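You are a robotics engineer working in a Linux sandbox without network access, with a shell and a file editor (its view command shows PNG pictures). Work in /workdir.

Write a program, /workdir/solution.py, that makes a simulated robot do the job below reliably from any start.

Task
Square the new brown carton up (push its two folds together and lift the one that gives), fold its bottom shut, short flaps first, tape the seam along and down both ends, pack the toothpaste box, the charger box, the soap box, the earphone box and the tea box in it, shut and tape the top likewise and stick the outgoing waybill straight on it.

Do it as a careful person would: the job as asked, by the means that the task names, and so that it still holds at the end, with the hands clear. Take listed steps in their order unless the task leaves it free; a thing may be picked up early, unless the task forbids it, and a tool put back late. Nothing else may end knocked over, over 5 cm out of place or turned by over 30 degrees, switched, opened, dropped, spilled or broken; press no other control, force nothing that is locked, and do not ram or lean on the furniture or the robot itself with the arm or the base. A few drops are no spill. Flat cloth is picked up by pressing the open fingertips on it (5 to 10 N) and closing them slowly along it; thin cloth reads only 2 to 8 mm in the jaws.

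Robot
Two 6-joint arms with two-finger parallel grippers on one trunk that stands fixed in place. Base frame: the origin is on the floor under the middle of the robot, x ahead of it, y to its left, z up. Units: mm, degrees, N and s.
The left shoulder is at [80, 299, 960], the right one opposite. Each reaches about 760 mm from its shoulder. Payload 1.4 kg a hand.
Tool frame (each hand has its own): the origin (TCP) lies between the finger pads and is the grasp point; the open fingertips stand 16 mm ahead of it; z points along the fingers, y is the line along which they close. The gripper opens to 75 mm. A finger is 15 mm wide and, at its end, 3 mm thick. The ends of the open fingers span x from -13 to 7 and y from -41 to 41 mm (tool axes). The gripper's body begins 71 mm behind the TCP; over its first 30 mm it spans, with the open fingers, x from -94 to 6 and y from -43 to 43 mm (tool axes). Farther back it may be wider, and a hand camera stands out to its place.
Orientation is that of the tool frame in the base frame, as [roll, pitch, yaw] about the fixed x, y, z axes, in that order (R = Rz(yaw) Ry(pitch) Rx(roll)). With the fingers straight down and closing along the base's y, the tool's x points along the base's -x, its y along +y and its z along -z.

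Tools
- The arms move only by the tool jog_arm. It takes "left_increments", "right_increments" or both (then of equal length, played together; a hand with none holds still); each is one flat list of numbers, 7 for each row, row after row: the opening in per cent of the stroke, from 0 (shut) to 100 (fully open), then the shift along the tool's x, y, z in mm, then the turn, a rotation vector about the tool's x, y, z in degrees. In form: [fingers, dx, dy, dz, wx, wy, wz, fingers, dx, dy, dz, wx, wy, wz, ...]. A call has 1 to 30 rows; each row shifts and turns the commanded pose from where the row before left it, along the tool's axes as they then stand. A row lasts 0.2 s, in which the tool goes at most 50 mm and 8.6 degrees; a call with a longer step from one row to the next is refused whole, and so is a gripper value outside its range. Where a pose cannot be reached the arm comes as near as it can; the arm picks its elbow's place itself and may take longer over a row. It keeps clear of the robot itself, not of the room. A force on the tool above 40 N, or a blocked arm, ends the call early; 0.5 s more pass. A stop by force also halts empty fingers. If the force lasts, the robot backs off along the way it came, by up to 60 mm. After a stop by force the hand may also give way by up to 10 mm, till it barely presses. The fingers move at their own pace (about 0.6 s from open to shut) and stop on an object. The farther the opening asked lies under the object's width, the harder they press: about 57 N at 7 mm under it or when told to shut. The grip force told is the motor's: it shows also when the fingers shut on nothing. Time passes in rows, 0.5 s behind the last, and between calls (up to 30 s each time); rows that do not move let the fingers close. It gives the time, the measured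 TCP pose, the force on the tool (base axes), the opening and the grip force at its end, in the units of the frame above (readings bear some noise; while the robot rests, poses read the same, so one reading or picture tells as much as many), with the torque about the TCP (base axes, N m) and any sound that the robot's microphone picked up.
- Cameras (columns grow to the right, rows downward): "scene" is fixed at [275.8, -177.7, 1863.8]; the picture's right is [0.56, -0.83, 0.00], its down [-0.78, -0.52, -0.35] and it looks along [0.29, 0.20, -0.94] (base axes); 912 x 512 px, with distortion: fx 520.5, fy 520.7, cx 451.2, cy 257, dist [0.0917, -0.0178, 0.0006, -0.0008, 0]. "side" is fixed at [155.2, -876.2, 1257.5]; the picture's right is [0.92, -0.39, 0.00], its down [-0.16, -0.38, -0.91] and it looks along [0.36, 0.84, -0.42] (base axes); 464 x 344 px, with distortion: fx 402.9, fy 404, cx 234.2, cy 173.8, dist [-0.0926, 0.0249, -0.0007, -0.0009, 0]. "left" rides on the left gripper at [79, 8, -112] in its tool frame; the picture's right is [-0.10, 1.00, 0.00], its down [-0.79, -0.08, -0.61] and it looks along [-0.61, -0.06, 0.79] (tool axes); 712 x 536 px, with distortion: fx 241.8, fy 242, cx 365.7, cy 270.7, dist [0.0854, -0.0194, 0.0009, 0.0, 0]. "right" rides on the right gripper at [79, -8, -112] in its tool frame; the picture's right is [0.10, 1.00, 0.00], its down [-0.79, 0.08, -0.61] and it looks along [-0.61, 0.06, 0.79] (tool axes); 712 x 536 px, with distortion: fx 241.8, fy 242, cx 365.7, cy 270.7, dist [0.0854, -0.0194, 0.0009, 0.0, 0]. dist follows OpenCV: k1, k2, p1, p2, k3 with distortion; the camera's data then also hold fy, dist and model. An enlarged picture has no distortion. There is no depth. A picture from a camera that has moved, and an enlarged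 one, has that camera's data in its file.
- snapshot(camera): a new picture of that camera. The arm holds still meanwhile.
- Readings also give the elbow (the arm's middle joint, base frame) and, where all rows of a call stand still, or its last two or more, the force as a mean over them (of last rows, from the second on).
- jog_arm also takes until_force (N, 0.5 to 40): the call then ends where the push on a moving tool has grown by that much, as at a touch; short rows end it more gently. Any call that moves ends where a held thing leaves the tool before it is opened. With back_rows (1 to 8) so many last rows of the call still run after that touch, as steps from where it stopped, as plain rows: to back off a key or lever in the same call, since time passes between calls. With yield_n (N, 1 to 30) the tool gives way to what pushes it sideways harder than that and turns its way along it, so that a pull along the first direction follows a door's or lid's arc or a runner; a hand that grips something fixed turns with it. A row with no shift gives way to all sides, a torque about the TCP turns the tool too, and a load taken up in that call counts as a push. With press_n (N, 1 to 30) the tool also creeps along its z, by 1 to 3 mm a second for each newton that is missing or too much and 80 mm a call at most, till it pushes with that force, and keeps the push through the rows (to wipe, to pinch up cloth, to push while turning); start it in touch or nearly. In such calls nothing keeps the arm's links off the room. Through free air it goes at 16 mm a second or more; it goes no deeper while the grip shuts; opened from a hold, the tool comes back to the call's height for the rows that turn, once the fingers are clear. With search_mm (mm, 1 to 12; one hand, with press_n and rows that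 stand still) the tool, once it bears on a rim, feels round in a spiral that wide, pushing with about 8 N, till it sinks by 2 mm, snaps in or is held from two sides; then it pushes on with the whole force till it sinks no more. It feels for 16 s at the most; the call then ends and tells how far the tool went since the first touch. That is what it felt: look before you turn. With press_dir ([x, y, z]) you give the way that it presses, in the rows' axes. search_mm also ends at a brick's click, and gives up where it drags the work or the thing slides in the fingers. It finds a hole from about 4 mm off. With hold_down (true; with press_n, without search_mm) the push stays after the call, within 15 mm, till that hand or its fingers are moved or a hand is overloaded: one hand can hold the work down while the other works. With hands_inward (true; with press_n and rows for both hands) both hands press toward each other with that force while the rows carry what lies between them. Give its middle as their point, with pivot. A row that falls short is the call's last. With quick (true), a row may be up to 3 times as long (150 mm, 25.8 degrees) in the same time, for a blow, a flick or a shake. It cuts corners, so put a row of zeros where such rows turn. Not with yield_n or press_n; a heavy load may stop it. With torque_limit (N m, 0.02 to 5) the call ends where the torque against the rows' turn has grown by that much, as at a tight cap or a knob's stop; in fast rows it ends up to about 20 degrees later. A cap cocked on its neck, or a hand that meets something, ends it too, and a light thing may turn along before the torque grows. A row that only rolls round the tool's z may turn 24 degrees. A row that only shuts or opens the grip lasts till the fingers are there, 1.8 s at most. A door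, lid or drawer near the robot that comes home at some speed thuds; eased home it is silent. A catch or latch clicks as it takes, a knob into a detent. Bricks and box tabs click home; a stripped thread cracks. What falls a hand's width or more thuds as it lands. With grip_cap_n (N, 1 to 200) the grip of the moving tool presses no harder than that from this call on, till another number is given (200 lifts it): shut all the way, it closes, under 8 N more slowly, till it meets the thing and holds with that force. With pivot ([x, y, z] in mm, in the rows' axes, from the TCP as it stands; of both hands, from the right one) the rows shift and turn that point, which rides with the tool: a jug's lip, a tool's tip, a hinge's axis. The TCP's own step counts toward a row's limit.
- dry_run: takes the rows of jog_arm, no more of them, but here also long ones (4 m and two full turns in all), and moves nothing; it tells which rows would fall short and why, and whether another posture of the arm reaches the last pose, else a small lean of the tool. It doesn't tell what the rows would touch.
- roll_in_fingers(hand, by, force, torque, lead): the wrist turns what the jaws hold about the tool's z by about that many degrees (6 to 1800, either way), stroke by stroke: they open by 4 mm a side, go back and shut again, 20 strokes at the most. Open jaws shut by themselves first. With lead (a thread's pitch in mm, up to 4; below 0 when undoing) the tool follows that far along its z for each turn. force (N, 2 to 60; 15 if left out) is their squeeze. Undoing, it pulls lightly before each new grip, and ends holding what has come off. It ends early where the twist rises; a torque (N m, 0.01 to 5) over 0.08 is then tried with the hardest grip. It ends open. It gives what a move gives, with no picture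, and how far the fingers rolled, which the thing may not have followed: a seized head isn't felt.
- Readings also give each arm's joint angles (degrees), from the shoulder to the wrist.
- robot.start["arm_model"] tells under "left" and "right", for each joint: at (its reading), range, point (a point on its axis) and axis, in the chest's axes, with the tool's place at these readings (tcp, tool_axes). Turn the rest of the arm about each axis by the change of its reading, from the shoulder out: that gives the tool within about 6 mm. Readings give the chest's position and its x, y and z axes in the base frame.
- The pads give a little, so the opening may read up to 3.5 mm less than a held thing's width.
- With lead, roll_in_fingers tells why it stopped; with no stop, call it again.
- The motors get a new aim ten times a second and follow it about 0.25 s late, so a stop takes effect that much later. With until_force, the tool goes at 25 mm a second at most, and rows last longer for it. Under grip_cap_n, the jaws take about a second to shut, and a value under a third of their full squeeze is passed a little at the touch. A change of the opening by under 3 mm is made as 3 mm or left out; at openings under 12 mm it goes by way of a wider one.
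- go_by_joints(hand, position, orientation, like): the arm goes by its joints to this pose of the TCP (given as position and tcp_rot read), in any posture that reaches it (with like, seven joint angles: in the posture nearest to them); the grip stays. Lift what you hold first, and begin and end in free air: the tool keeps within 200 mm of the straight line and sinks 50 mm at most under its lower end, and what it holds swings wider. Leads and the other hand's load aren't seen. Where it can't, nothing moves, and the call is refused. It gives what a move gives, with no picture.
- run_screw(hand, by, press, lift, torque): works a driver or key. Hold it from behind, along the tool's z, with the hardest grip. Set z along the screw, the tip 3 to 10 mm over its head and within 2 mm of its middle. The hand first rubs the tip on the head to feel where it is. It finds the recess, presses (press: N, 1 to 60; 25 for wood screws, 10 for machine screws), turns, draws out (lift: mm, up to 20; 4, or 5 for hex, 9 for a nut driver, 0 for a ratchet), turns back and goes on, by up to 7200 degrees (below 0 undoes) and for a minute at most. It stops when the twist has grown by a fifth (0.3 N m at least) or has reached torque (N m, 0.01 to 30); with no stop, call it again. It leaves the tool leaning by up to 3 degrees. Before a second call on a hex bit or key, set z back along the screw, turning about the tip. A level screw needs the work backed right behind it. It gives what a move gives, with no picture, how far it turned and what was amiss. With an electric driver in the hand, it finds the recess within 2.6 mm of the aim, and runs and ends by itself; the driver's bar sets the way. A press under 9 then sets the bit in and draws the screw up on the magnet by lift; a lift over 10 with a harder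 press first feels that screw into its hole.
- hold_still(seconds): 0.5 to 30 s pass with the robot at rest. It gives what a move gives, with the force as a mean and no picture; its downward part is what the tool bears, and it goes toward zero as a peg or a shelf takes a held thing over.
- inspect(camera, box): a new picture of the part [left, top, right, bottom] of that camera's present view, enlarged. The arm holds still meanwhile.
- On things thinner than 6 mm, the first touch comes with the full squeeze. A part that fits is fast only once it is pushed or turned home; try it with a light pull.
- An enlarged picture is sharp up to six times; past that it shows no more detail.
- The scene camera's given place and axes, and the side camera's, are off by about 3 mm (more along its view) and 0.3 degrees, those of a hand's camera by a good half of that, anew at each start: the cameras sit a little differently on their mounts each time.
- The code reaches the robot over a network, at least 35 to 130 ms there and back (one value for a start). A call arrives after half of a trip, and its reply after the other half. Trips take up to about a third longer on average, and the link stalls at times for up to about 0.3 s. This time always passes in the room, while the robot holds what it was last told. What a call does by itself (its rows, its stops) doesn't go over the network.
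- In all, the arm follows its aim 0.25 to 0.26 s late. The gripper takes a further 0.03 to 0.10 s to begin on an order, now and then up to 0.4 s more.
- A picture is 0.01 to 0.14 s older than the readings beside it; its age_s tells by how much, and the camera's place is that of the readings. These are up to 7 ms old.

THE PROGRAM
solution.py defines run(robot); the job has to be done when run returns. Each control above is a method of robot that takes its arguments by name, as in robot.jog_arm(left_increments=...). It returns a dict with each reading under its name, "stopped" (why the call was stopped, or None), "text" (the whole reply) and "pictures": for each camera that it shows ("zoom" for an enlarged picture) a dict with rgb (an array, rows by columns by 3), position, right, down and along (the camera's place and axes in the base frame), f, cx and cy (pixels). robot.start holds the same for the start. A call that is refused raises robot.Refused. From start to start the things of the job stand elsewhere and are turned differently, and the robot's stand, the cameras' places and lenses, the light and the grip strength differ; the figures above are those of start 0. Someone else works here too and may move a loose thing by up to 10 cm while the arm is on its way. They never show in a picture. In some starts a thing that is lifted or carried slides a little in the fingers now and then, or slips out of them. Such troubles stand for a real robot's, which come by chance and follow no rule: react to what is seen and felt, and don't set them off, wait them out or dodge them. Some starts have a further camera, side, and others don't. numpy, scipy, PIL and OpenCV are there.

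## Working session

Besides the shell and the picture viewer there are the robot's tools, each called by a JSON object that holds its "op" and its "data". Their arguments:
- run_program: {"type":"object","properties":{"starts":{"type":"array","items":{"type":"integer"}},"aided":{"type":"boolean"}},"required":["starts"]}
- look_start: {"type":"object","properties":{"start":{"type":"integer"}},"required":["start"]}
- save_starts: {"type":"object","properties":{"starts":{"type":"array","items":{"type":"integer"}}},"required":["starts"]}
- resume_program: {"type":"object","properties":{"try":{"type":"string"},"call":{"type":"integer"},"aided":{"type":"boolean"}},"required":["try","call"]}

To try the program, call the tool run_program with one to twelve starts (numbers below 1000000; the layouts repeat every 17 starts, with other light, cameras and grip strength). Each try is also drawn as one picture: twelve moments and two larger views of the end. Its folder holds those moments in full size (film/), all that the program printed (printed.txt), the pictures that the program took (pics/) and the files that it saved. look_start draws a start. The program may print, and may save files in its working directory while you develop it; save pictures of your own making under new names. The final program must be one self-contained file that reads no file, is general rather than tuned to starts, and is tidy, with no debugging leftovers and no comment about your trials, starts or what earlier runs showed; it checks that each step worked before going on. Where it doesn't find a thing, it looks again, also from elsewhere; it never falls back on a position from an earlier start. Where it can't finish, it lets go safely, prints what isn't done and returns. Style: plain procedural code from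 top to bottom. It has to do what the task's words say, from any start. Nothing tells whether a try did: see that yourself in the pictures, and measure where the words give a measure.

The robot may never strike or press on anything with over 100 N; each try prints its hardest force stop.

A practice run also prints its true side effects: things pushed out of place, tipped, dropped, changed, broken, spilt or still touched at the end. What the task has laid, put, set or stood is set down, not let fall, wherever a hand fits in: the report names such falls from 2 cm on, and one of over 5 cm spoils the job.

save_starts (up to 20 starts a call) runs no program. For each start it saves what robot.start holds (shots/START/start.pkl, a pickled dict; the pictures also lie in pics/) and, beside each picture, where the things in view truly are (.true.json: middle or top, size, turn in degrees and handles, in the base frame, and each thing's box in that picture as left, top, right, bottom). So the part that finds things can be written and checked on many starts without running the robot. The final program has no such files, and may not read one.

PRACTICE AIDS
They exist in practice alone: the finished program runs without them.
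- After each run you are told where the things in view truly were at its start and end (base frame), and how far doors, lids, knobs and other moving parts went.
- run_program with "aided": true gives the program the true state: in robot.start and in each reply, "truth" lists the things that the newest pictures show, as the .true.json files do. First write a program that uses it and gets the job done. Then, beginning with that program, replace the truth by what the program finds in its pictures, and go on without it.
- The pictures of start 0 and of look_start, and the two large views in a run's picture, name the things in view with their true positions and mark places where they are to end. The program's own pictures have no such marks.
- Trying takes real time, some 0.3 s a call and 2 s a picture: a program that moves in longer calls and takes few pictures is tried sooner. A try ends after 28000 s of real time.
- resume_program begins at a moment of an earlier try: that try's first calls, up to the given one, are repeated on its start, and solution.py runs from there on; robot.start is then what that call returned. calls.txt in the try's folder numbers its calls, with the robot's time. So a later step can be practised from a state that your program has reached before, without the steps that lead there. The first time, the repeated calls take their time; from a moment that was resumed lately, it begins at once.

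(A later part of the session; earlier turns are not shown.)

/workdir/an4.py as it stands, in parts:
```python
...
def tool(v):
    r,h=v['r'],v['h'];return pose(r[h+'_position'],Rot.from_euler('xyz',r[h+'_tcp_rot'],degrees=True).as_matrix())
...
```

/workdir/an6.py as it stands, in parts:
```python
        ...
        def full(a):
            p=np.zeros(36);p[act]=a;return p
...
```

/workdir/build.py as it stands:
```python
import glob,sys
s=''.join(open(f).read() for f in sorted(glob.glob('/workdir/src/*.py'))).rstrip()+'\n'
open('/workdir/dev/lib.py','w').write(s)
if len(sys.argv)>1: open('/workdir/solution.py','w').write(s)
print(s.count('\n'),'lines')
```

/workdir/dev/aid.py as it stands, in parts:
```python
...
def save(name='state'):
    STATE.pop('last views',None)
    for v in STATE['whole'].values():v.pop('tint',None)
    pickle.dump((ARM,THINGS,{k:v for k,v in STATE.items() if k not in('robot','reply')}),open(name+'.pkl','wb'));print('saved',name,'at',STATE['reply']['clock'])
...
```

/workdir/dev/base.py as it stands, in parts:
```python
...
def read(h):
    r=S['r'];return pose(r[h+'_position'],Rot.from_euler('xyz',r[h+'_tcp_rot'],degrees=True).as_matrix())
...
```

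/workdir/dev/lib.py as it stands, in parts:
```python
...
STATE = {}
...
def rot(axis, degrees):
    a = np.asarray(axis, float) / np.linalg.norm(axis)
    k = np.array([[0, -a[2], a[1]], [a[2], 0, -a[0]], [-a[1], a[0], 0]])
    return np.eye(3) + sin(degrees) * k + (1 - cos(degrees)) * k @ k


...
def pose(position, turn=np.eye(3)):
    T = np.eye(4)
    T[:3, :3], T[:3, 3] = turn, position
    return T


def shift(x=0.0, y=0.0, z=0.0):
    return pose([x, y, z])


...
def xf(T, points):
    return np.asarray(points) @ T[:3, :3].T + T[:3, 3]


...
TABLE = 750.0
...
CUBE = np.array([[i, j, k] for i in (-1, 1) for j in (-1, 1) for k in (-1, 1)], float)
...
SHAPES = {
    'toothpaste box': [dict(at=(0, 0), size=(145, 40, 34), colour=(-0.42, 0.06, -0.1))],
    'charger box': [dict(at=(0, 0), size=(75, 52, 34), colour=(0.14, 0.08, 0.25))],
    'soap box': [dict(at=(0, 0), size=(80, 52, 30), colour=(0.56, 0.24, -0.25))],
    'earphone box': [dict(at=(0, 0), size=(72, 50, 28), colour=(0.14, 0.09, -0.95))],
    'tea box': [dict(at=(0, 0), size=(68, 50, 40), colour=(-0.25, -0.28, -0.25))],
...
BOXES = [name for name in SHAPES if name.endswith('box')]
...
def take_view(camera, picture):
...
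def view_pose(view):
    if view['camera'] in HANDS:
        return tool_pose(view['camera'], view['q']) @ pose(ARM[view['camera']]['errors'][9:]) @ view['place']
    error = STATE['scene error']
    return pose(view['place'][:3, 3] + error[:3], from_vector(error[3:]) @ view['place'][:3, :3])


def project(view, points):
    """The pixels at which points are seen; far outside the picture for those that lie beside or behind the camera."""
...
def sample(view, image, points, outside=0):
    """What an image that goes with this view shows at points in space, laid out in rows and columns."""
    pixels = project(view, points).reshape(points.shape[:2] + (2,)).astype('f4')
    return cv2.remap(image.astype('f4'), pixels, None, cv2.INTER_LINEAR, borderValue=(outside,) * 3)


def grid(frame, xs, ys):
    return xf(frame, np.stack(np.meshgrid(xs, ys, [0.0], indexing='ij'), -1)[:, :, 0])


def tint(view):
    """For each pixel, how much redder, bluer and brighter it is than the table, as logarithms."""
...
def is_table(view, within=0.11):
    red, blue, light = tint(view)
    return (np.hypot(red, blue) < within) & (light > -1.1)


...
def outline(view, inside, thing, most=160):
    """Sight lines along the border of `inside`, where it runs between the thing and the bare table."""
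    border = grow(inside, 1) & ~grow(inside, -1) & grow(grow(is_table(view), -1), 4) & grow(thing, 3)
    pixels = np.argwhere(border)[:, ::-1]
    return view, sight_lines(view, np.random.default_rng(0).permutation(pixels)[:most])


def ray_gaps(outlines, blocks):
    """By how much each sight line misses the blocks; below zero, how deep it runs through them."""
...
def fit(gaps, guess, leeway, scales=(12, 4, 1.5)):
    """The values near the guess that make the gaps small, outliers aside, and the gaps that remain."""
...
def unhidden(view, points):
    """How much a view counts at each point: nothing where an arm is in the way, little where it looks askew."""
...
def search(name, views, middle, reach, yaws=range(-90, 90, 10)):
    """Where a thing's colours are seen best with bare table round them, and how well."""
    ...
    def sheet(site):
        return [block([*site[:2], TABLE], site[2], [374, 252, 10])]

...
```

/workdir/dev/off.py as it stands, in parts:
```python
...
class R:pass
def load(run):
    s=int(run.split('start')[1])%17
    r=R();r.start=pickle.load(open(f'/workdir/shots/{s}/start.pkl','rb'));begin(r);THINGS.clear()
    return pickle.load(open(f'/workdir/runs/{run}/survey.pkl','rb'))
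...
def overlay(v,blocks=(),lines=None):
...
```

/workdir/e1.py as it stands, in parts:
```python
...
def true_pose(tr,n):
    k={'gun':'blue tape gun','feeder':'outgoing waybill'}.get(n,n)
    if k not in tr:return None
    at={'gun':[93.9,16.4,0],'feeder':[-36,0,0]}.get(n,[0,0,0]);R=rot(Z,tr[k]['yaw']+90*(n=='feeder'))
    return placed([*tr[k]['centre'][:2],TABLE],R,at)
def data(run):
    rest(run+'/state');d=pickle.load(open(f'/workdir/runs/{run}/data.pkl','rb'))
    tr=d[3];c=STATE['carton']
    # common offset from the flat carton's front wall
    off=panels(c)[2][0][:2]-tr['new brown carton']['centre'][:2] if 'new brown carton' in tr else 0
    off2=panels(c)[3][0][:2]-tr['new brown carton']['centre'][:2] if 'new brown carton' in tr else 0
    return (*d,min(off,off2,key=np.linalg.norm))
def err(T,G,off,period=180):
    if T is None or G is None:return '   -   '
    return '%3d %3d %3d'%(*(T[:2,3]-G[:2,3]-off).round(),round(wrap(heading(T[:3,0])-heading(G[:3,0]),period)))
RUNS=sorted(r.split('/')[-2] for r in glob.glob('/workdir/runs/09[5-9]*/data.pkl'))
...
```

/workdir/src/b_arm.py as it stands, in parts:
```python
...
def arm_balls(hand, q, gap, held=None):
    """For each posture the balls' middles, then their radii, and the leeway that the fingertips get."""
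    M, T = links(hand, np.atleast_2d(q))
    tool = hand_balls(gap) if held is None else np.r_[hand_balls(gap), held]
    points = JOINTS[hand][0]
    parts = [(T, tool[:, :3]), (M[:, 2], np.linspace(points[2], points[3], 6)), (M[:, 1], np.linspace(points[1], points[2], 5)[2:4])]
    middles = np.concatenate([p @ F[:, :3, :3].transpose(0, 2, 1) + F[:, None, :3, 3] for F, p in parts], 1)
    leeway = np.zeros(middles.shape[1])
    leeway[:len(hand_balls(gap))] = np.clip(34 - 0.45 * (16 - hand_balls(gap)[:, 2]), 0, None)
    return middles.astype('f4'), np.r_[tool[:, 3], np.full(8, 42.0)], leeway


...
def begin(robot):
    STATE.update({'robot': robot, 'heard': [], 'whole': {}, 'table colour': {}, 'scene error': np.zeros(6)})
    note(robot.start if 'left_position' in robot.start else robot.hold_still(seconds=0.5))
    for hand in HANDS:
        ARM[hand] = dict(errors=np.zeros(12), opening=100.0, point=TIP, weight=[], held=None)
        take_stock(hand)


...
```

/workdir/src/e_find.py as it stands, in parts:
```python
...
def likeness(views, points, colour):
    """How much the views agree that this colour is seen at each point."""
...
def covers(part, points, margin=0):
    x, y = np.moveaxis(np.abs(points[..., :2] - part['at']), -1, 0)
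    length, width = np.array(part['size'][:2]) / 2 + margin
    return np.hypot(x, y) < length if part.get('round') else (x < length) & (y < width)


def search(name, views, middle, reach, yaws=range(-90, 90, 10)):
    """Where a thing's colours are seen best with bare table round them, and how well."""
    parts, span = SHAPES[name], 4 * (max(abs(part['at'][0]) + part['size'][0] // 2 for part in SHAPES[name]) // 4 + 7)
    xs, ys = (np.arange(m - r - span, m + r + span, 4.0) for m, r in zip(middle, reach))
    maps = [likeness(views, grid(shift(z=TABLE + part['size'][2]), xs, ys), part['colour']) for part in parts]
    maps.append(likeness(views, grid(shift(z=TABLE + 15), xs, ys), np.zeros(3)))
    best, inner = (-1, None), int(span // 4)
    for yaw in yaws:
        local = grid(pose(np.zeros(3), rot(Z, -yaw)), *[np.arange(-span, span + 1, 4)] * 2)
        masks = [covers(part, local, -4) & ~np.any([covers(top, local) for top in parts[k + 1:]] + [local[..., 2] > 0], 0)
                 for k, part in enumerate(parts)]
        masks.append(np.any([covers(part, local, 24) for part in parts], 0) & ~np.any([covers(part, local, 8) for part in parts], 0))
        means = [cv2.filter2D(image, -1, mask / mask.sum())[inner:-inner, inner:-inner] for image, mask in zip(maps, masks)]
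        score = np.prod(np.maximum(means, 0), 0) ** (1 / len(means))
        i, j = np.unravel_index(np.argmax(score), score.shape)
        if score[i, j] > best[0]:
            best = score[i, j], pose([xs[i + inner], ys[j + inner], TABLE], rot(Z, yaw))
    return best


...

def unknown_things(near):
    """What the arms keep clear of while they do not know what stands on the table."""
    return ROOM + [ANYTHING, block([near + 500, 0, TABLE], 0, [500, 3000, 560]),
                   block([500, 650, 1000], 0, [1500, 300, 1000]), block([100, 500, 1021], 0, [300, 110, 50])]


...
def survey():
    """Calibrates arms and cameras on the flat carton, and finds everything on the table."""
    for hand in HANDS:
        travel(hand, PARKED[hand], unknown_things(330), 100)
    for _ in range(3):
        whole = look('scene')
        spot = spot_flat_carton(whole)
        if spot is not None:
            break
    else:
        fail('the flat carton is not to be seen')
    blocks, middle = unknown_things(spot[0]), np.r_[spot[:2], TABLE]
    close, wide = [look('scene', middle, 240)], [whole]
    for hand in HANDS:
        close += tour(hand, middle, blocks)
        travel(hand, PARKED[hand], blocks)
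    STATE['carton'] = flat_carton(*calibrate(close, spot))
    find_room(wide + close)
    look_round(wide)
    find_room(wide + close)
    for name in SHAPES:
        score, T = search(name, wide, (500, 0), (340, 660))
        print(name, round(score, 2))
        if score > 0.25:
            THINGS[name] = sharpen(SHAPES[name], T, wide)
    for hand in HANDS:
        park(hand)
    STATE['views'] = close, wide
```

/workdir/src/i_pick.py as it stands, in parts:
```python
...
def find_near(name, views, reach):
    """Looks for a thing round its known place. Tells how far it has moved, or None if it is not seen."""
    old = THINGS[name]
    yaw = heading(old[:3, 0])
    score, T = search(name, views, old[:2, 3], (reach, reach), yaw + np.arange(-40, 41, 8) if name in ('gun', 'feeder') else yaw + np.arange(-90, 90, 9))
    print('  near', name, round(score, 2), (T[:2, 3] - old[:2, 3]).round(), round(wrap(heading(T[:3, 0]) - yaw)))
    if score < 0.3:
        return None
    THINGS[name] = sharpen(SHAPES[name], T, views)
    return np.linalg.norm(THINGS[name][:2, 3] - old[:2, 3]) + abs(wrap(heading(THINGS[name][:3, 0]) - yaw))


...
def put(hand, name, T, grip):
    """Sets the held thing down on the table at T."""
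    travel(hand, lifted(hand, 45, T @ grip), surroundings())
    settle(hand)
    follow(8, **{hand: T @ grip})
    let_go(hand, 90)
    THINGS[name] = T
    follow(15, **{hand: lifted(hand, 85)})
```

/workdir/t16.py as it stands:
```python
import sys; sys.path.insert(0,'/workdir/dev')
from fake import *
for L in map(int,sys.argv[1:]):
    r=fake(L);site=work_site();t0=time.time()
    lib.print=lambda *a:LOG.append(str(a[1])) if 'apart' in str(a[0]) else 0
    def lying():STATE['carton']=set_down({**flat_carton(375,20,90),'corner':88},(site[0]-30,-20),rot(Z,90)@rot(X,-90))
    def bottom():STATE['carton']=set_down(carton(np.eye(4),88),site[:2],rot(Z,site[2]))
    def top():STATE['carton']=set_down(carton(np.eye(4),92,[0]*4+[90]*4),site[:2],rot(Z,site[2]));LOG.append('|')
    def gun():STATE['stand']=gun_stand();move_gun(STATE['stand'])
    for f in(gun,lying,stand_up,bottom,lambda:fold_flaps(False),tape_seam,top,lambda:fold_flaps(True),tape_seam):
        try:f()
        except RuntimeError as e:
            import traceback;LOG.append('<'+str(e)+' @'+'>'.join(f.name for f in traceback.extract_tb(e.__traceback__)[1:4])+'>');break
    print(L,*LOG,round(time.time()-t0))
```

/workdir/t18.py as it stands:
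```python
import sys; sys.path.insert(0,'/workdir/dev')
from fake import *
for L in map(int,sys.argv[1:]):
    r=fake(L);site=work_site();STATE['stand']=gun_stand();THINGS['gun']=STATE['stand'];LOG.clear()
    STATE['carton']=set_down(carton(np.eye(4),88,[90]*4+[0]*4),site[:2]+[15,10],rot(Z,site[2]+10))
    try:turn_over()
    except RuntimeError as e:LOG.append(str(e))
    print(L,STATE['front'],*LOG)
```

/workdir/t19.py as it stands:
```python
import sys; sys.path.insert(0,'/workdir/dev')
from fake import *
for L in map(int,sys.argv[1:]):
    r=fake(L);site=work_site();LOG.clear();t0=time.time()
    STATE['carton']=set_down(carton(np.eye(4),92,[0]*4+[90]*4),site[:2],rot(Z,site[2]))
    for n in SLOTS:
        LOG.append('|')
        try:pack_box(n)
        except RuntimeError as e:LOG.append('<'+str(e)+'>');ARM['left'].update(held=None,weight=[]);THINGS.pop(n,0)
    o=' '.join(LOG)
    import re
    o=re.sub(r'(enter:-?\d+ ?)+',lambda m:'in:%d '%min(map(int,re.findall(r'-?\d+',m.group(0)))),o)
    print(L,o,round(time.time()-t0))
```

View /workdir/view/m.png

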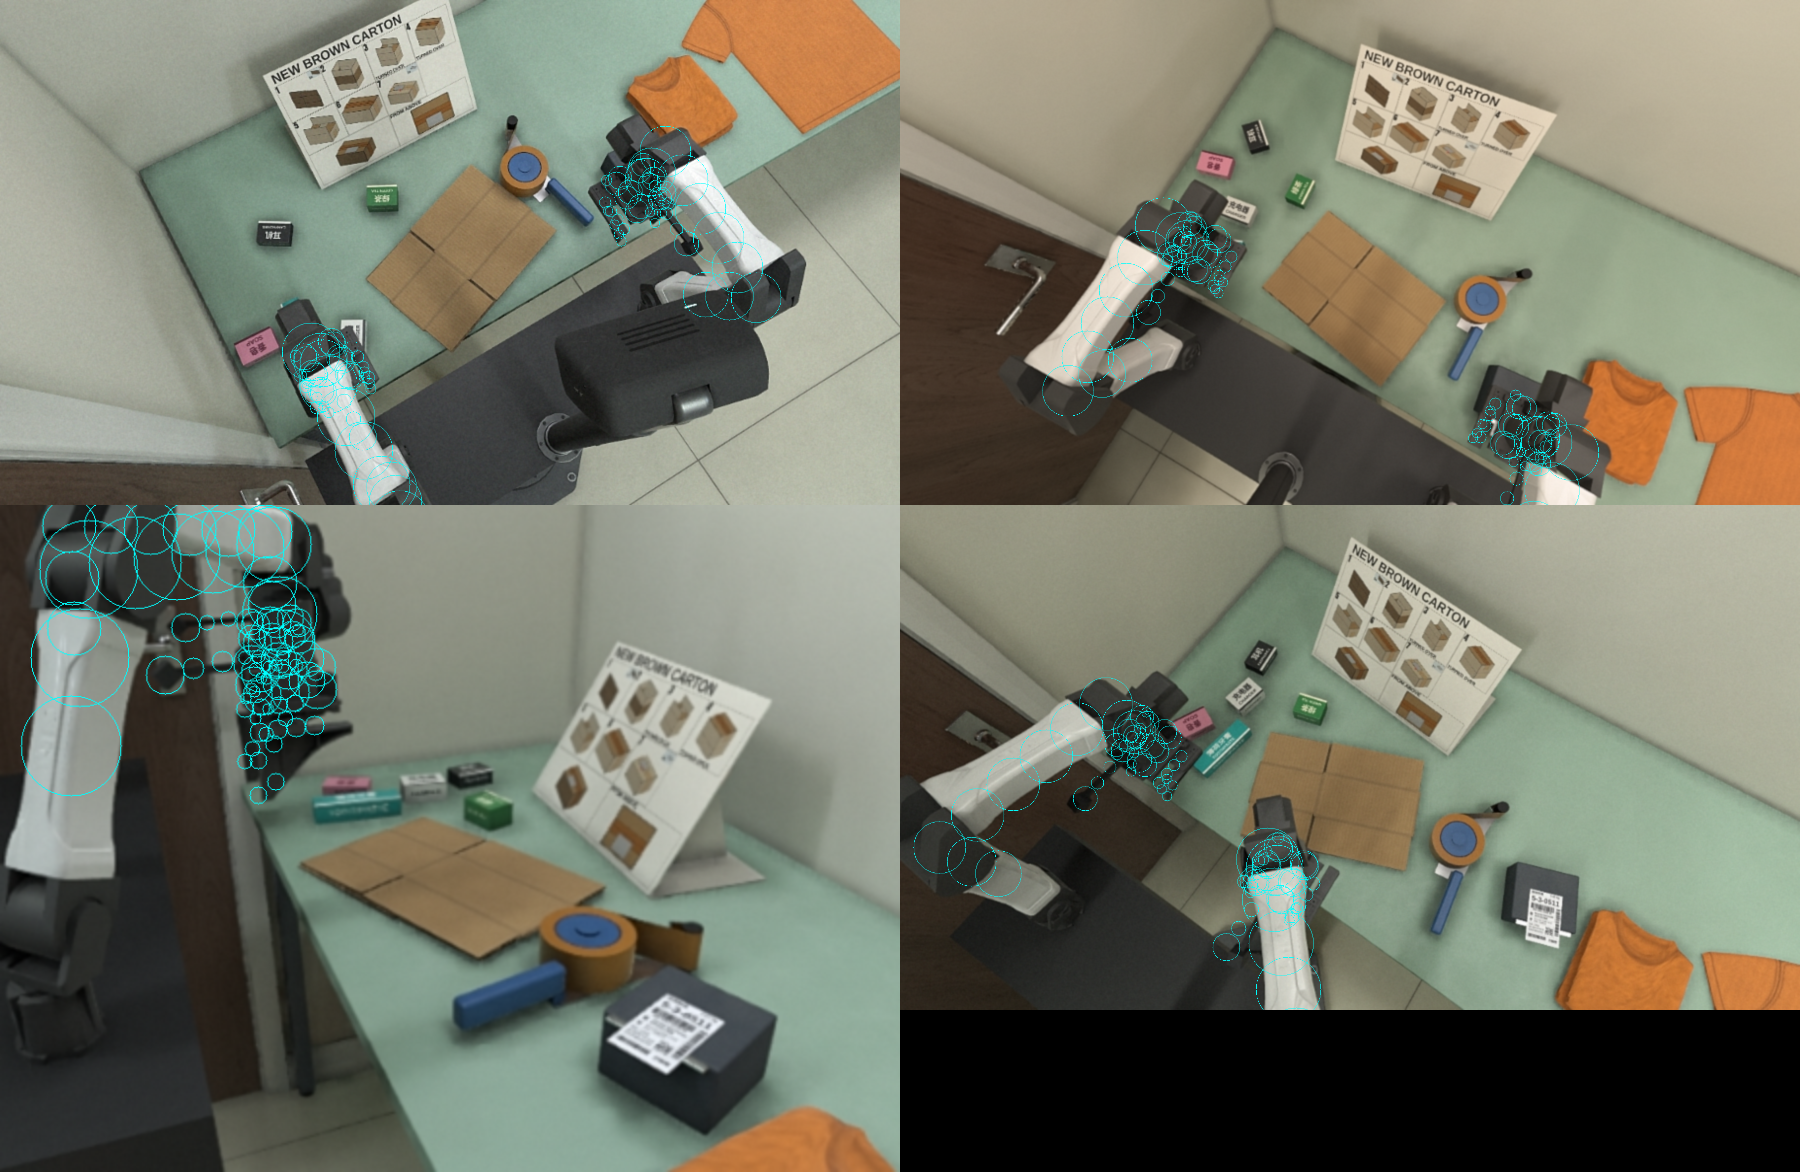

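```bash
cd /workdir; python3 - <<'E'
p='src/b_arm.py';s=open(p).read()
s=s.replace("""    parts = [(T, tool[:, :3]), (M[:, 2], np.linspace(points[2], points[3], 6)), (M[:, 1], np.linspace(points[1], points[2], 5)[2:4])]""",
"""    parts = [(T, tool[:, :3]), (M[:, 3], points[4:5] + 52 * Z), (M[:, 2], np.linspace(points[2], points[3], 6)),
             (M[:, 1], np.linspace(points[1], points[2], 5)[2:4])]""")
s=s.replace("np.r_[tool[:, 3], np.full(8, 42.0)]","np.r_[tool[:, 3], 35, np.full(8, 42.0)]")
open(p,'w').write(s)
E
python3 build.py; cat > e3.py <<'E'
from e1 import *
ims=[]
def draw(v):
    im=np.ascontiguousarray(v['rgb']).copy();im=cv2.resize(im,None,fx=2,fy=2);T=view_pose(v)
    for m,r in v['arms']:
        for u,s in list(zip(project(v,m),r*v['lens'][0,0]/np.linalg.norm(m-T[:3,3],axis=1)))[-9:-8]:
            if abs(u).max()<3000:cv2.circle(im,tuple((2*u).astype(int).tolist()),int(2*s),(0,255,255),1)
    return im
s=pickle.load(open('shots/0/start.pkl','rb'));r=R();r.start=s;begin(r)
a=draw(take_view('side',s['pictures']['side']))[:400,:500]
b=draw(take_view('scene',s['pictures']['scene']))[300:700,300:900]
Image.fromarray(np.hstack([a,b])).save('view/m.png')
E
python3 -W ignore e3.py; python3 -W ignore t19.py 0 2; python3 -W ignore t16.py 0 9; python3 -W ignore t18.py 0 9
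```

```text
1816 lines
0 | pack:9 in:10 | fetch:13 put:28 pack:2 in:7 | pack:8 in:7 | fetch:12 put:21 pack:9 in:12 | fetch:8 put:28 pack:9 in:13  7
2 | pack:9 in:10 | fetch:6 put:28 pack:2 in:7 | pack:8 in:7 | fetch:12 put:21 pack:9 in:12 | pack:9 in:13  6
0 312 press:29 press:29 take:20 take:20 pinch:20
9 152 press:29 press:29 take:20 take:21 pinch:20Traceback (most recent call last):
  File "/workdir/t16.py", line 11, in <module>
    try:f()
        ~^^
TypeError: stand_up() missing 1 required positional argument: 'last_bend'
```

View /workdir/view/m.png

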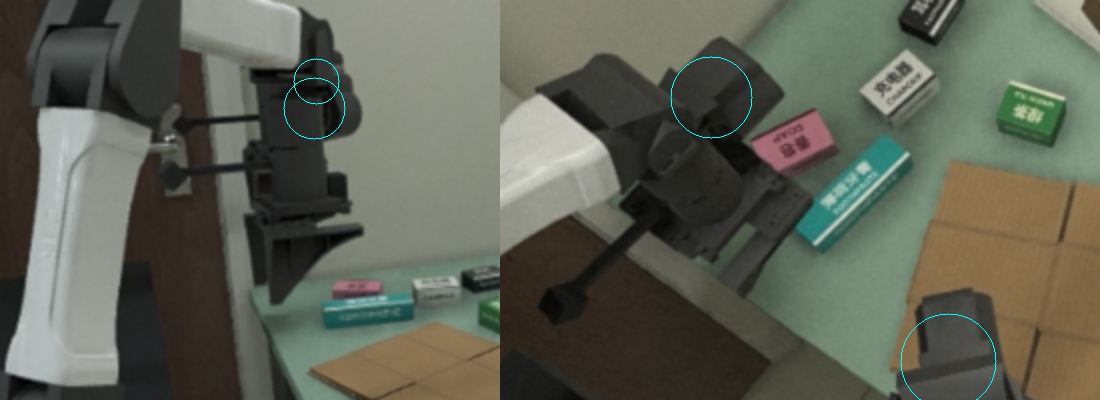

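```bash
cd /workdir; python3 - <<'E'
p='src/b_arm.py';s=open(p).read()
s=s.replace("points[4:5] + 52 * Z","points[4:5] + 64 * Z").replace("tool[:, 3], 35, np.full","tool[:, 3], 37, np.full")
open(p,'w').write(s)
E
sed -i 's/stand_up,/lambda:stand_up(14),/' t16.py; python3 build.py; cat > e4.py <<'E'
from e1 import *
BOTTOM={('gun',0):13,('feeder',1):74}
def solid(name,T):
    blocks=[]
    for k,part in enumerate(SHAPES[name][:2]):
        (length,width,top),bottom=part['size'],BOTTOM.get((name,k),0)
        middle=xf(T,[*part['at'],(top+bottom)/2])
        if part.get('round'):blocks+=[(middle,T[:3,:3]@rot(Z,a),np.array([length*.99,length*.265,top-bottom])/2) for a in range(0,180,30)]
        else:blocks.append((middle,T[:3,:3],np.array([length,width,top-bottom])/2))
    return blocks
def expected(view,blocks,leeway):
    m=np.zeros(view['rgb'].shape[:2],'u1')
    for middle,turn,half in blocks:
        pixels=project(view,middle+(CUBE*(half+leeway))@turn.T)
        if (pixels[:,0]>-1e4).all():cv2.fillConvexPoly(m,cv2.convexHull(pixels.astype('i4')),1)
    return m>0
def thing_outline(view,name,T,leeway):
    other=~is_table(view)
    _,lines=outline(view,other,other&expected(view,solid(name,T),leeway),600)
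    P=view_pose(view);rays=lines@P[:3,:3].T
    w=unhidden(view,(P[:3,3]+rays*(TABLE+20-P[2,3])/np.minimum(rays[:,2:],-1e-3))[None])[0] if len(lines) else np.zeros(0)
    return view,lines[w>0.15][:int(100*(np.median(w[w>.15]) if (w>.15).any() else 0))]
def refine(name,T,views):
    best=0,T,0
    for leeway,yaws in ((22,range(0,180,45) if name in BOXES else (0,)),(5,(0,))):
        seen=[thing_outline(v,name,best[1],leeway) for v in views];seen=[s for s in seen if len(s[1])>5]
        if not seen:return 0,T,0
        start=best[1];best=0,T,0
        model=lambda p:start@pose([p[0],p[1],0],rot(Z,p[2]))
        for yaw in yaws:
            p,g=fit(lambda p:ray_gaps(seen,solid(name,model(p)))-p[3],[0,0,yaw,1],[25,25,40 if name in BOXES else 10,1],(8,3,1.5) if leeway>10 else (2.5,))
            best=max(best,(np.mean(np.abs(g)<2.5),model(p),len(g)),key=lambda f:f[0])
    return best
if __name__=='__main__':
  mode=sys.argv[1]
  for run in RUNS:
    close,wide,near,tr,found,off=data(run);o=[];t0=time.time()
    for n in SHAPES:
        G=true_pose(tr,n)
        if G is None or n not in near or (mode=='n1' and len(near[n])<2):o.append(' '*19);continue
        views={'w':wide,'n0':near[n][:1],'n1':near[n][1:]}[mode]
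        if not views:o.append(' '*19);continue
        sc,T=search(n,views,G[:2,3],(130,130),range(-90,90,10) if n in BOXES else range(-40,41,8))
        sh,T2,cnt=refine(n,T,views)
        o.append('%2d %2d'%(100*sc,min(99,100*sh))+' '+err(T2,G,off)+'  ')
    print(run[-2:],'|'.join(o),round(time.time()-t0,1))
E
for m in w n0 n1; do python3 -W ignore e4.py $m; echo; done
```

```text
1816 lines
18 58 74   5   2   0  |72 74   2  -1   1  |68 79   1   0  -1  |70 76  -1  -1   1  |59 40   9   4  -1  |55 80   6  -2   0  |66 76  -1  -3   1   2.6
19 54 61  -2   0   1  |73 38   1  -2   1  |73 83   2  -1  -1  |81 63   2   0   0  |65 45  -1   1  -6  |                   |60 81  -1  -2   1   1.6
20 40 52 -11   8  10  |83 72   1   1   3  |58 73  -2   1  -1  |80 42 -14   3  90  |69 52  -1   3  -4  |54 80   8   0   0  |63 85   3  -1  -1   1.8
21 51 59  -1   2  -1  |88 65   3   0   0  |78 99  -1   1   0  |76 54   2   1   7  |67 79   2   0   0  |57 71   3  -2   0  |69 64  -4   1   1   1.4
23 64 52   4  -2  -1  |72 47   3   2  -2  |81 67  -1   0  -1  |75 62   1   2  -1  |48 38  12   1   2  |50 70   8  -4   0  |66 72   2  -1  -1   1.6
24 46 82  -2   3  -1  |68 62   1   1   4  |67 95   2   0   0  |79 60  -1  -4  -3  |63 64   0   0  -1  |46 62  -3  -3  -2  |66 41  -8  -7   1   2.1
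25 44 35   6 -21  -5  |67 37   5   4  -8  |70 89   1  -1   1  |73 60   2  -1   1  |69 51   0   2   2  |56 57   8  -2   0  |58 61   2  -1   0   1.6
27 56 60   6   0  -1  |89 49   4   0 -10  |78 92   0  -1  -1  |70 39  -1   1  -4  |63 59   4   1   2  |61 63   6  -3   0  |62 58  -1  -4  -1   1.6

18 45 40   3   2  -3  |68 74  -1   1  -1  |69 99   0   2  -2  |75 79  -1  -2   2  |48 75   2   0  -1  |62 80   5  -4   1  |64 75  -3  -4  -1   1.2
19 45 63  -4  -1  -1  |69 66  -1   4  -1  |71 99  -1   4  -1  |77 91   2  -1   1  |58 82   0   4   0  |                   |55 84   1  -2   1   0.9
20 42 57  -4   2   0  |60 72  -2   1   1  |36 70  -6  10  -1  |75 50  -1   4   6  |67 49  -1   1   1  |55 90   9   1  -1  |64 72   1   0   0   1.1
21 42 61  -2   3  -1  |87 85   2   0  -2  |72 99  -2   1   0  |65 99  -1   3  -1  |60 85   1   2   0  |56 91   7  -2  -1  |62 76  -4  -3   1   1.1
23 58 91  -3   8  -1  |53 50   0  14   4  |73 99  -2   6  -1  |61 90  -3   9   0  |52 41  -2   5   0  |65 93  10  -2   0  |60 89   2  -1   0   1.2
24 45 44   1   0  -3  |79 99   2  -2  -2  |58 99   2  -1   0  |82 67   4  -2   1  |50 99   4  -2  -1  |47 84  -2  -3  -2  |64 85 -10  -6   0   1.3
25 50 52   2   2   1  |79 76   9   2   0  |53 99   6  -2   0  |56 99   7  -5  -1  |68 41   5  -2  -2  |58 89   6  -4   0  |59 76  -4   1   1   1.3
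27 42 41   3   1  -2  |78 66  -4   1  -1  |75 99   0   2   0  |65 99   0  -1   1  |54 84   1   1  -2  |61 93   3  -5  -1  |64 62  -6 -11  -2   1.2

18 49 35   1   3  -1  |55 79   1   5   0  |63 94  -1   0  -2  |59 78   2   0  -6  |40 69   2   1   0  |46 83   8  -4   0  |                    1.2
19 45 57  -4   1   1  |52 60  -2   7   2  |65 94   0   1  -2  |42 99   7  -1   1  |52 65   0   1  -1  |                   |                    1.0
20 57 32  -4  11  -7  |61 59  -1   2  -7  |41 48 -23 -24  -7  |70 59 -17   3 -90  |56 88   1   1   0  |51 78  10   2   0  |                    1.2
21 43 58  -2   4   0  |51 86   2   1  -1  |41 46  11  -9  11  |66 98  -1   3   0  |56 92   1   1  -2  |51 74   4  -1  -1  |                    1.2
23 49 71   1   6  -1  |                   |51 99   2   8   0  |54 66  -6   8   1  |56 54   0   4  -1  |44 77  10  -2   0  |                    1.1
24 55 58   1   1   1  |58 67   2   2  -4  |62 99   3  -1  -1  |57 87   1  -2  -5  |50 77   3  -1  -3  |45 91   5  -1  -1  |                    1.2
25 46 52   2   0   1  |39 80   3  -1  -1  |34 58   5  -3  -3  |62 94   6  -1  -2  |59 45   3   1   1  |42 73  11  -4   1  |                    1.2
27 51 48   1  -1  -1  |56 68  -1   0  -6  |53 86   2  -1  -2  |56 91   1   4  -3  |37 43   3 -20   2  |59 83   8  -3   0  |                    1.2
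```

```bash
cd /workdir; cat > e5.py <<'E'
from e4 import *
ims=[]
for run,n,k in (('18','toothpaste box',0),('27','toothpaste box',0),('20','toothpaste box',1),('23','charger box',0),('27','tea box',1),('25','tea box',0),('20','earphone box',1),('20','soap box',1),('21','soap box',1),('27','feeder',0),('24','gun',0),('19','charger box',1)):
    close,wide,near,tr,found,off=data('095_start'+run);G=true_pose(tr,n);G[:2,3]+=off;v=near[n][k]
    _,lines=thing_outline(v,n,G,22)
    im=overlay(v,solid(n,G),lines);u=project(v,G[:3,3]+20*Z)[0].astype(int);r=int(90*242/np.linalg.norm(view_pose(v)[:3,3]-G[:3,3])*(1.7 if n in('gun','feeder') else 1.1))
    m=(is_table(v)[...,None]*[0,200,0]).astype('u1')
    for a in (im,m):ims.append(np.pad(a,((200,200),(200,200),(0,0)))[u[1]+200-r:u[1]+200+r,u[0]+200-r:u[0]+200+r])
sheet(ims,6,290)
E
python3 -W ignore e5.py
```

```text
(no output)
```

View /workdir/view/m.png

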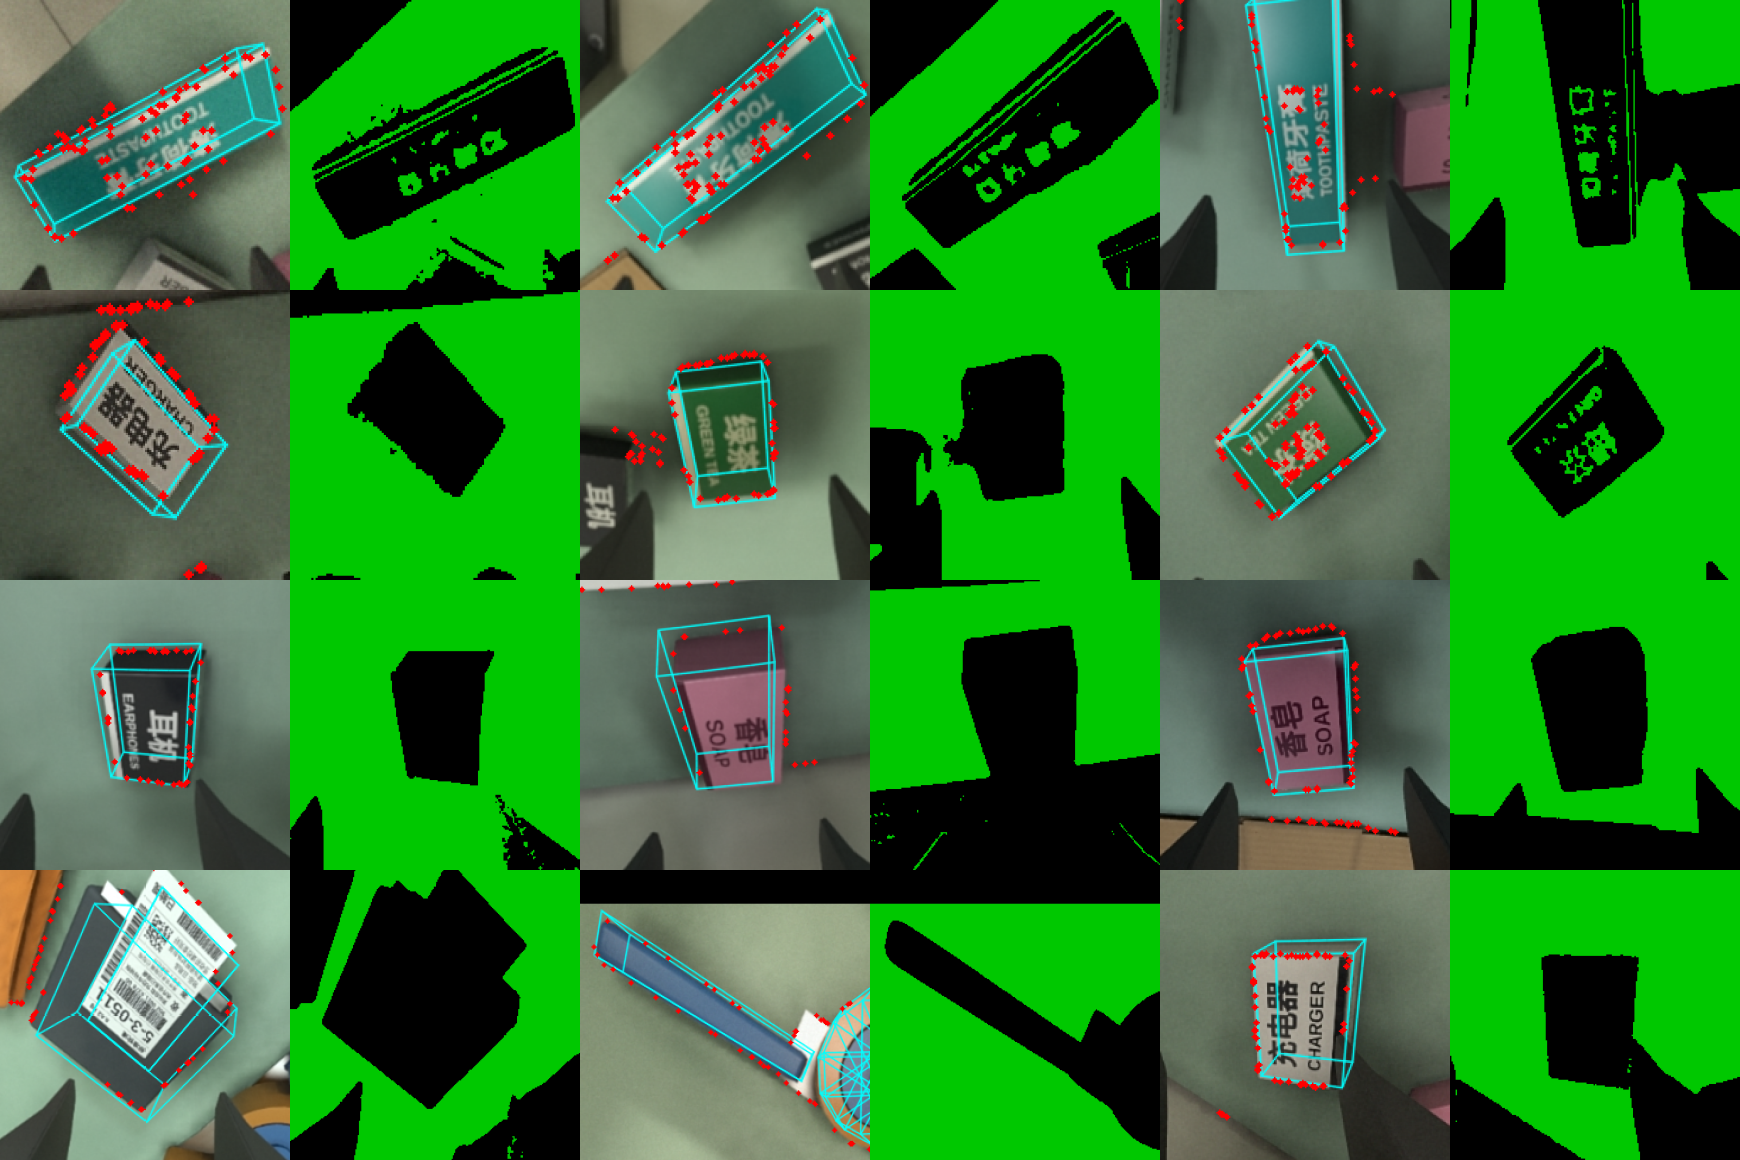

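```bash
cd /workdir; python3 - <<'E'
p='src/e_find.py';s=open(p).read()
a=s.index("def search(");b=s.index("def unknown_things")
s=s[:a]+'''def colour_matches(parts, views, middle, reach, yaws):
    """For each heading, where a thing's colours are seen best with bare table round them, and how well."""
    span = 4 * (max(abs(part['at'][0]) + part['size'][0] // 2 for part in parts) // 4 + 7)
    xs, ys = (np.arange(m - r - span, m + r + span, 4.0) for m, r in zip(middle, reach))
    maps = [likeness(views, grid(shift(z=TABLE + part['size'][2]), xs, ys), part['colour']) for part in parts]
    maps.append(likeness(views, grid(shift(z=TABLE + 15), xs, ys), np.zeros(3)))
    found, inner = [], int(span // 4)
    free = np.ones((len(xs), len(ys)), bool)
    for wall, turn, half in STATE['walls']:
        free &= (np.abs((grid(shift(z=TABLE + 30), xs, ys) - wall) @ turn) > half + 15).any(2)
    for yaw in yaws:
        local = grid(pose(np.zeros(3), rot(Z, -yaw)), *[np.arange(-span, span + 1, 4)] * 2)
        masks = [covers(part, local, -4) & ~np.any([covers(top, local) for top in parts[k + 1:]] + [local[..., 2] > 0], 0)
                 for k, part in enumerate(parts)]
        masks.append(np.any([covers(part, local, 24) for part in parts], 0) & ~np.any([covers(part, local, 8) for part in parts], 0))
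        means = [cv2.filter2D(image, -1, mask / mask.sum()) for image, mask in zip(maps, masks)]
        score = (free * np.prod(np.maximum(means, 0), 0) ** (1 / len(means)))[inner:-inner, inner:-inner]
        i, j = np.unravel_index(np.argmax(score), score.shape)
        found.append((score[i, j], pose([xs[i + inner], ys[j + inner], TABLE], rot(Z, yaw))))
    return found


def rim(part):
    """Points along the edge of a part's top, and the directions that lead outward there."""
    length, width, height = part['size']
    if part.get('round'):
        outward = np.array([rot(Z, angle) @ X for angle in range(0, 360, 10)])
        points = outward * length / 2
    else:
        sides = [(s * X, Y, length, width) for s in (-1, 1)] + [(s * Y, X, width, length) for s in (-1, 1)]
        outward = np.repeat([side[0] for side in sides], 12, 0)
        points = np.array([out * far / 2 + t * along * wide for out, along, far, wide in sides for t in np.linspace(-0.44, 0.44, 12)])
    return points + [*part['at'], height], outward


NUDGES = [np.array([pose([step * x, step * y, 0], rot(Z, turn * w)) for x in range(-reach, reach + 1) for y in range(-reach, reach + 1) for w in range(-3, 4)])
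          for step, turn, reach in ((2.5, 2.5, 6), (1.2, 1.2, 3), (0.5, 0.5, 3))]


def sharpen(parts, T, views):
    """Shifts and turns a pose until the edges of the parts' tops lie on edges in the pictures. Tells also how well they do."""
    points, outward = map(np.concatenate, zip(*map(rim, parts)))
    weights = np.array([unhidden(view, xf(T, points)[None])[0] for view in views])
    weights *= weights.mean(1, keepdims=True) ** 2
    weights /= weights.sum(0) + 0.1 * weights.max() + 1e-9
    for nudges, across in zip(NUDGES, (2.4, 1.6, 1.2)):
        tries = T @ nudges
        sides = [(points + s * across * outward) @ tries[:, :3, :3].transpose(0, 2, 1) + tries[:, None, :3, 3] for s in (-1, 1)]
        edges = np.zeros(sides[0].shape[:2])
        for view, weight in zip(views, weights):
            if weight.mean() > 0.05:
                inside, outside = (sample(view, tint(view).transpose(1, 2, 0), side) for side in sides)
                edges += np.tanh(np.linalg.norm((inside - outside) * [6, 6, 2.5], axis=2)) * weight
        scores = np.sqrt(edges.reshape(len(tries), -1, 12).mean(2)).mean(1) ** 2
        T = tries[np.argmax(scores)]
    return scores.max(), T


def search(name, views, middle, reach, yaws=range(-90, 90, 12)):
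    """The pose at which a thing's colours and edges are seen best, and how well."""
    matches = sorted(colour_matches(SHAPES[name], views, middle, reach, yaws), key=lambda match: -match[0])
    found = [(colour, *sharpen(SHAPES[name], T, views)) for colour, T in matches if colour >= 0.7 * matches[0][0]]
    colour, edges, T = max(found, key=lambda match: match[0] * match[1] ** 2)
    STATE['parts'] = colour, edges
    return np.sqrt(colour * edges), T


'''+s[b:]
s=s.replace("THINGS[name] = sharpen(SHAPES[name], T, wide)","THINGS[name] = T")
open(p,'w').write(s)
p='src/i_pick.py';s=open(p).read()
s=s.replace("THINGS[name] = sharpen(SHAPES[name], T, views)","THINGS[name] = T").replace("yaw + np.arange(-90, 90, 9)","yaw + np.arange(-90, 90, 12)")
open(p,'w').write(s)
E
python3 build.py; cat > e4.py <<'E'
from e1 import *
mode=sys.argv[1]
for run in RUNS:
    close,wide,near,tr,found,off=data(run);o=[];t0=time.time()
    for n in SHAPES:
        G=true_pose(tr,n)
        if G is None and n=='gun':G=found[n].copy();G[:2,3]-=off
        if G is None or n not in near or (mode=='n1' and len(near[n])<2):o.append(' '*19);continue
        views={'w':wide,'n0':near[n][:1],'n1':near[n][1:]}[mode]
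        if not views:o.append(' '*19);continue
        sc,T=search(n,views,*((G[:2,3],(130,130)) if mode!='w' else ((500,0),(340,660))),range(-90,90,12) if n in BOXES else range(-48,49,12))
        o.append('%2d %2d'%tuple(100*np.array(STATE['parts']))+' '+err(T,G,off)+'  ')
    print(run[-2:],'|'.join(o),round(time.time()-t0,1))
E
for m in w n0; do python3 -W ignore e4.py $m > view/$m.txt & done; wait; python3 -W ignore e4.py n1 > view/n1.txt; cat view/w.txt view/n0.txt view/n1.txt
```

```text
1834 lines
18 58 64   0   1   0  |72 51   1  -2   0  |68 65  -1   0  -1  |71 44   1  -1   0  |59 63  -1   0   0  |55 74   5  -2   0  |66 61  -2  -4   0   16.5
19 54 77  -5  -1   0  |74 59   2  -1  -1  |73 69   2  -2   0  |81 62  -1  -1   0  |65 65  -2   2   0  |57 69   0   0   0  |57 35  -1   0  -1   13.5
20 32 43 -31 -48  65  |83 61  -6   3   0  |57 63  -2   0   2  |80 54  -8   4   0  |69 58  -5   2   1  |54 68   7   1  -1  |61 60   2   1   0   6.8
21 49 77   1   1   0  |88 63   2   0   0  |79 73   0   1   1  |76 70   2   0   1  |67 66   5  -9  -1  |58 75   6   1  -1  |69 42   1  -1   1   5.2
23 64 52   5  -1   0  |72 45  -4  -3   1  |80 52  -2   0   0  |75 41   0   0   0  |48 34   0  -1   1  |50 65   9  -3   1  |66 52   0  -1   0   5.9
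24 47 78   2   1   0  |68 42  -1  -2  -1  |66 54   2  -1   0  |78 64   1  -1   0  |63 58  -2   0   0  |45 62   4   1  -2  |65 46 -10 -10  -1   6.9
25 44 40  18 -36   2  |66 38   3  -1   3  |71 54   0  -1   0  |73 52   0  -3   1  |69 60  -1  -1   0  |56 69   6   1   0  |58 48  -5  -3   0   5.0
27 55 73  -1   0  -1  |89 42  -2   0  -1  |79 58   0  -1   0  |70 56   0  -2  -1  |63 66   0  -2  -1  |58 65   5   1  -1  |62 36   3  -1   0   5.2
18 44 85   2   2  -1  |68 72   0   0   0  |69 72  -1   2  -1  |75 70  -3  -2   0  |48 81   1  -1  -1  |62 79   4  -4   1  |64 66  -3  -3   0   3.9
19 44 79  -2   0   0  |69 70   0   4  -1  |71 82  -1   3   0  |78 78   2  -2   0  |58 82   0   2   0  |59 71   5  -4   2  |55 72   1  -3   0   3.6
20 41 84  -5   2   0  |60 74  -5   2   0  |33 81 -12   4   0  |75 64  -2   2   0  |66 75  -5   4   0  |57 79   8   0   0  |64 68   2   2   1   3.4
21 42 87  -1   3  -1  |87 78   0   0  -1  |73 88  -1   1   0  |65 77  -1   4   0  |60 80   0   1  -1  |59 70   6  -2   0  |62 66  -4  -3   0   3.0
23 57 76  -3   7   0  |52 67  -4  10   1  |73 75  -7   5   0  |60 78  -6   7   0  |52 84  -3   3   0  |65 79   8  -2   0  |60 69   2  -1   1   3.8
24 45 80   1   0  -1  |79 73   1  -2  -1  |58 87   2  -1  -1  |82 75   2  -4  -1  |50 83   4  -1  -1  |44 69  -3  -3  -2  |64 65 -11  -8  -1   3.9
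25 50 80   4   0   0  |79 75   4   0   0  |53 86   4  -2   1  |56 75   6  -5  -1  |68 82   4  -2   0  |58 70   6  -4   0  |58 70  -3  -1   0   3.6
27 42 83   0   1   0  |78 56  -5   1   0  |74 71   0   2   0  |65 70   0   0  -1  |54 81   1   1   0  |53 76   2  -5  -1  |64 69  -6  -9  -1   4.4
18 47 61   0   3  -1  |55 67  -1   2   0  |63 80  -1   0  -1  |59 67  -1  -1  -1  |40 68  -1   1   0  |46 46   7   0   0  |                    2.4
19 46 82  -3  -1   0  |52 68   1   2  -1  |65 81   0   1  -1  |41 72   6  -2   0  |51 80   0   0   0  |56 38  -1   0   0  |                    2.2
20 57 76  -7   3   0  |61 67  -5   3   0  |41 75  -6   3   1  |70 72  -3   3   0  |56 74   1   1   1  |51 42   7   2  -1  |                    2.0
21 42 79  -2  -1  -1  |51 71   1   0  -1  |41 81  -1   2   0  |66 73  -1   2   0  |56 75   1   1  -1  |52 48   6   1  -1  |                    2.3
23 49 74   1   6  -1  |                   |50 78   2   9   0  |53 69  -9   7   2  |56 74  -1   4  -1  |44 47   9   2  -1  |                    1.7
24 56 79   1  -1   0  |57 67   1  -1  -1  |62 79   3  -1  -1  |57 57   2  -3  -1  |50 73   4  -2  -1  |41 46   5   1  -1  |                    2.2
25 46 83   3  -1   0  |39 62   4  -2   0  |34 87   6  -1   0  |61 75   5  -2   0  |59 69   4  -2  -1  |31 33   5   1  -1  |                    2.6
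27 51 77   0   2  -1  |54 57   0   2   1  |54 25   1   1  -3  |56 64   0   4   0  |37 75   0   3   0  |55 35   4   0  -2  |                    2.1
```

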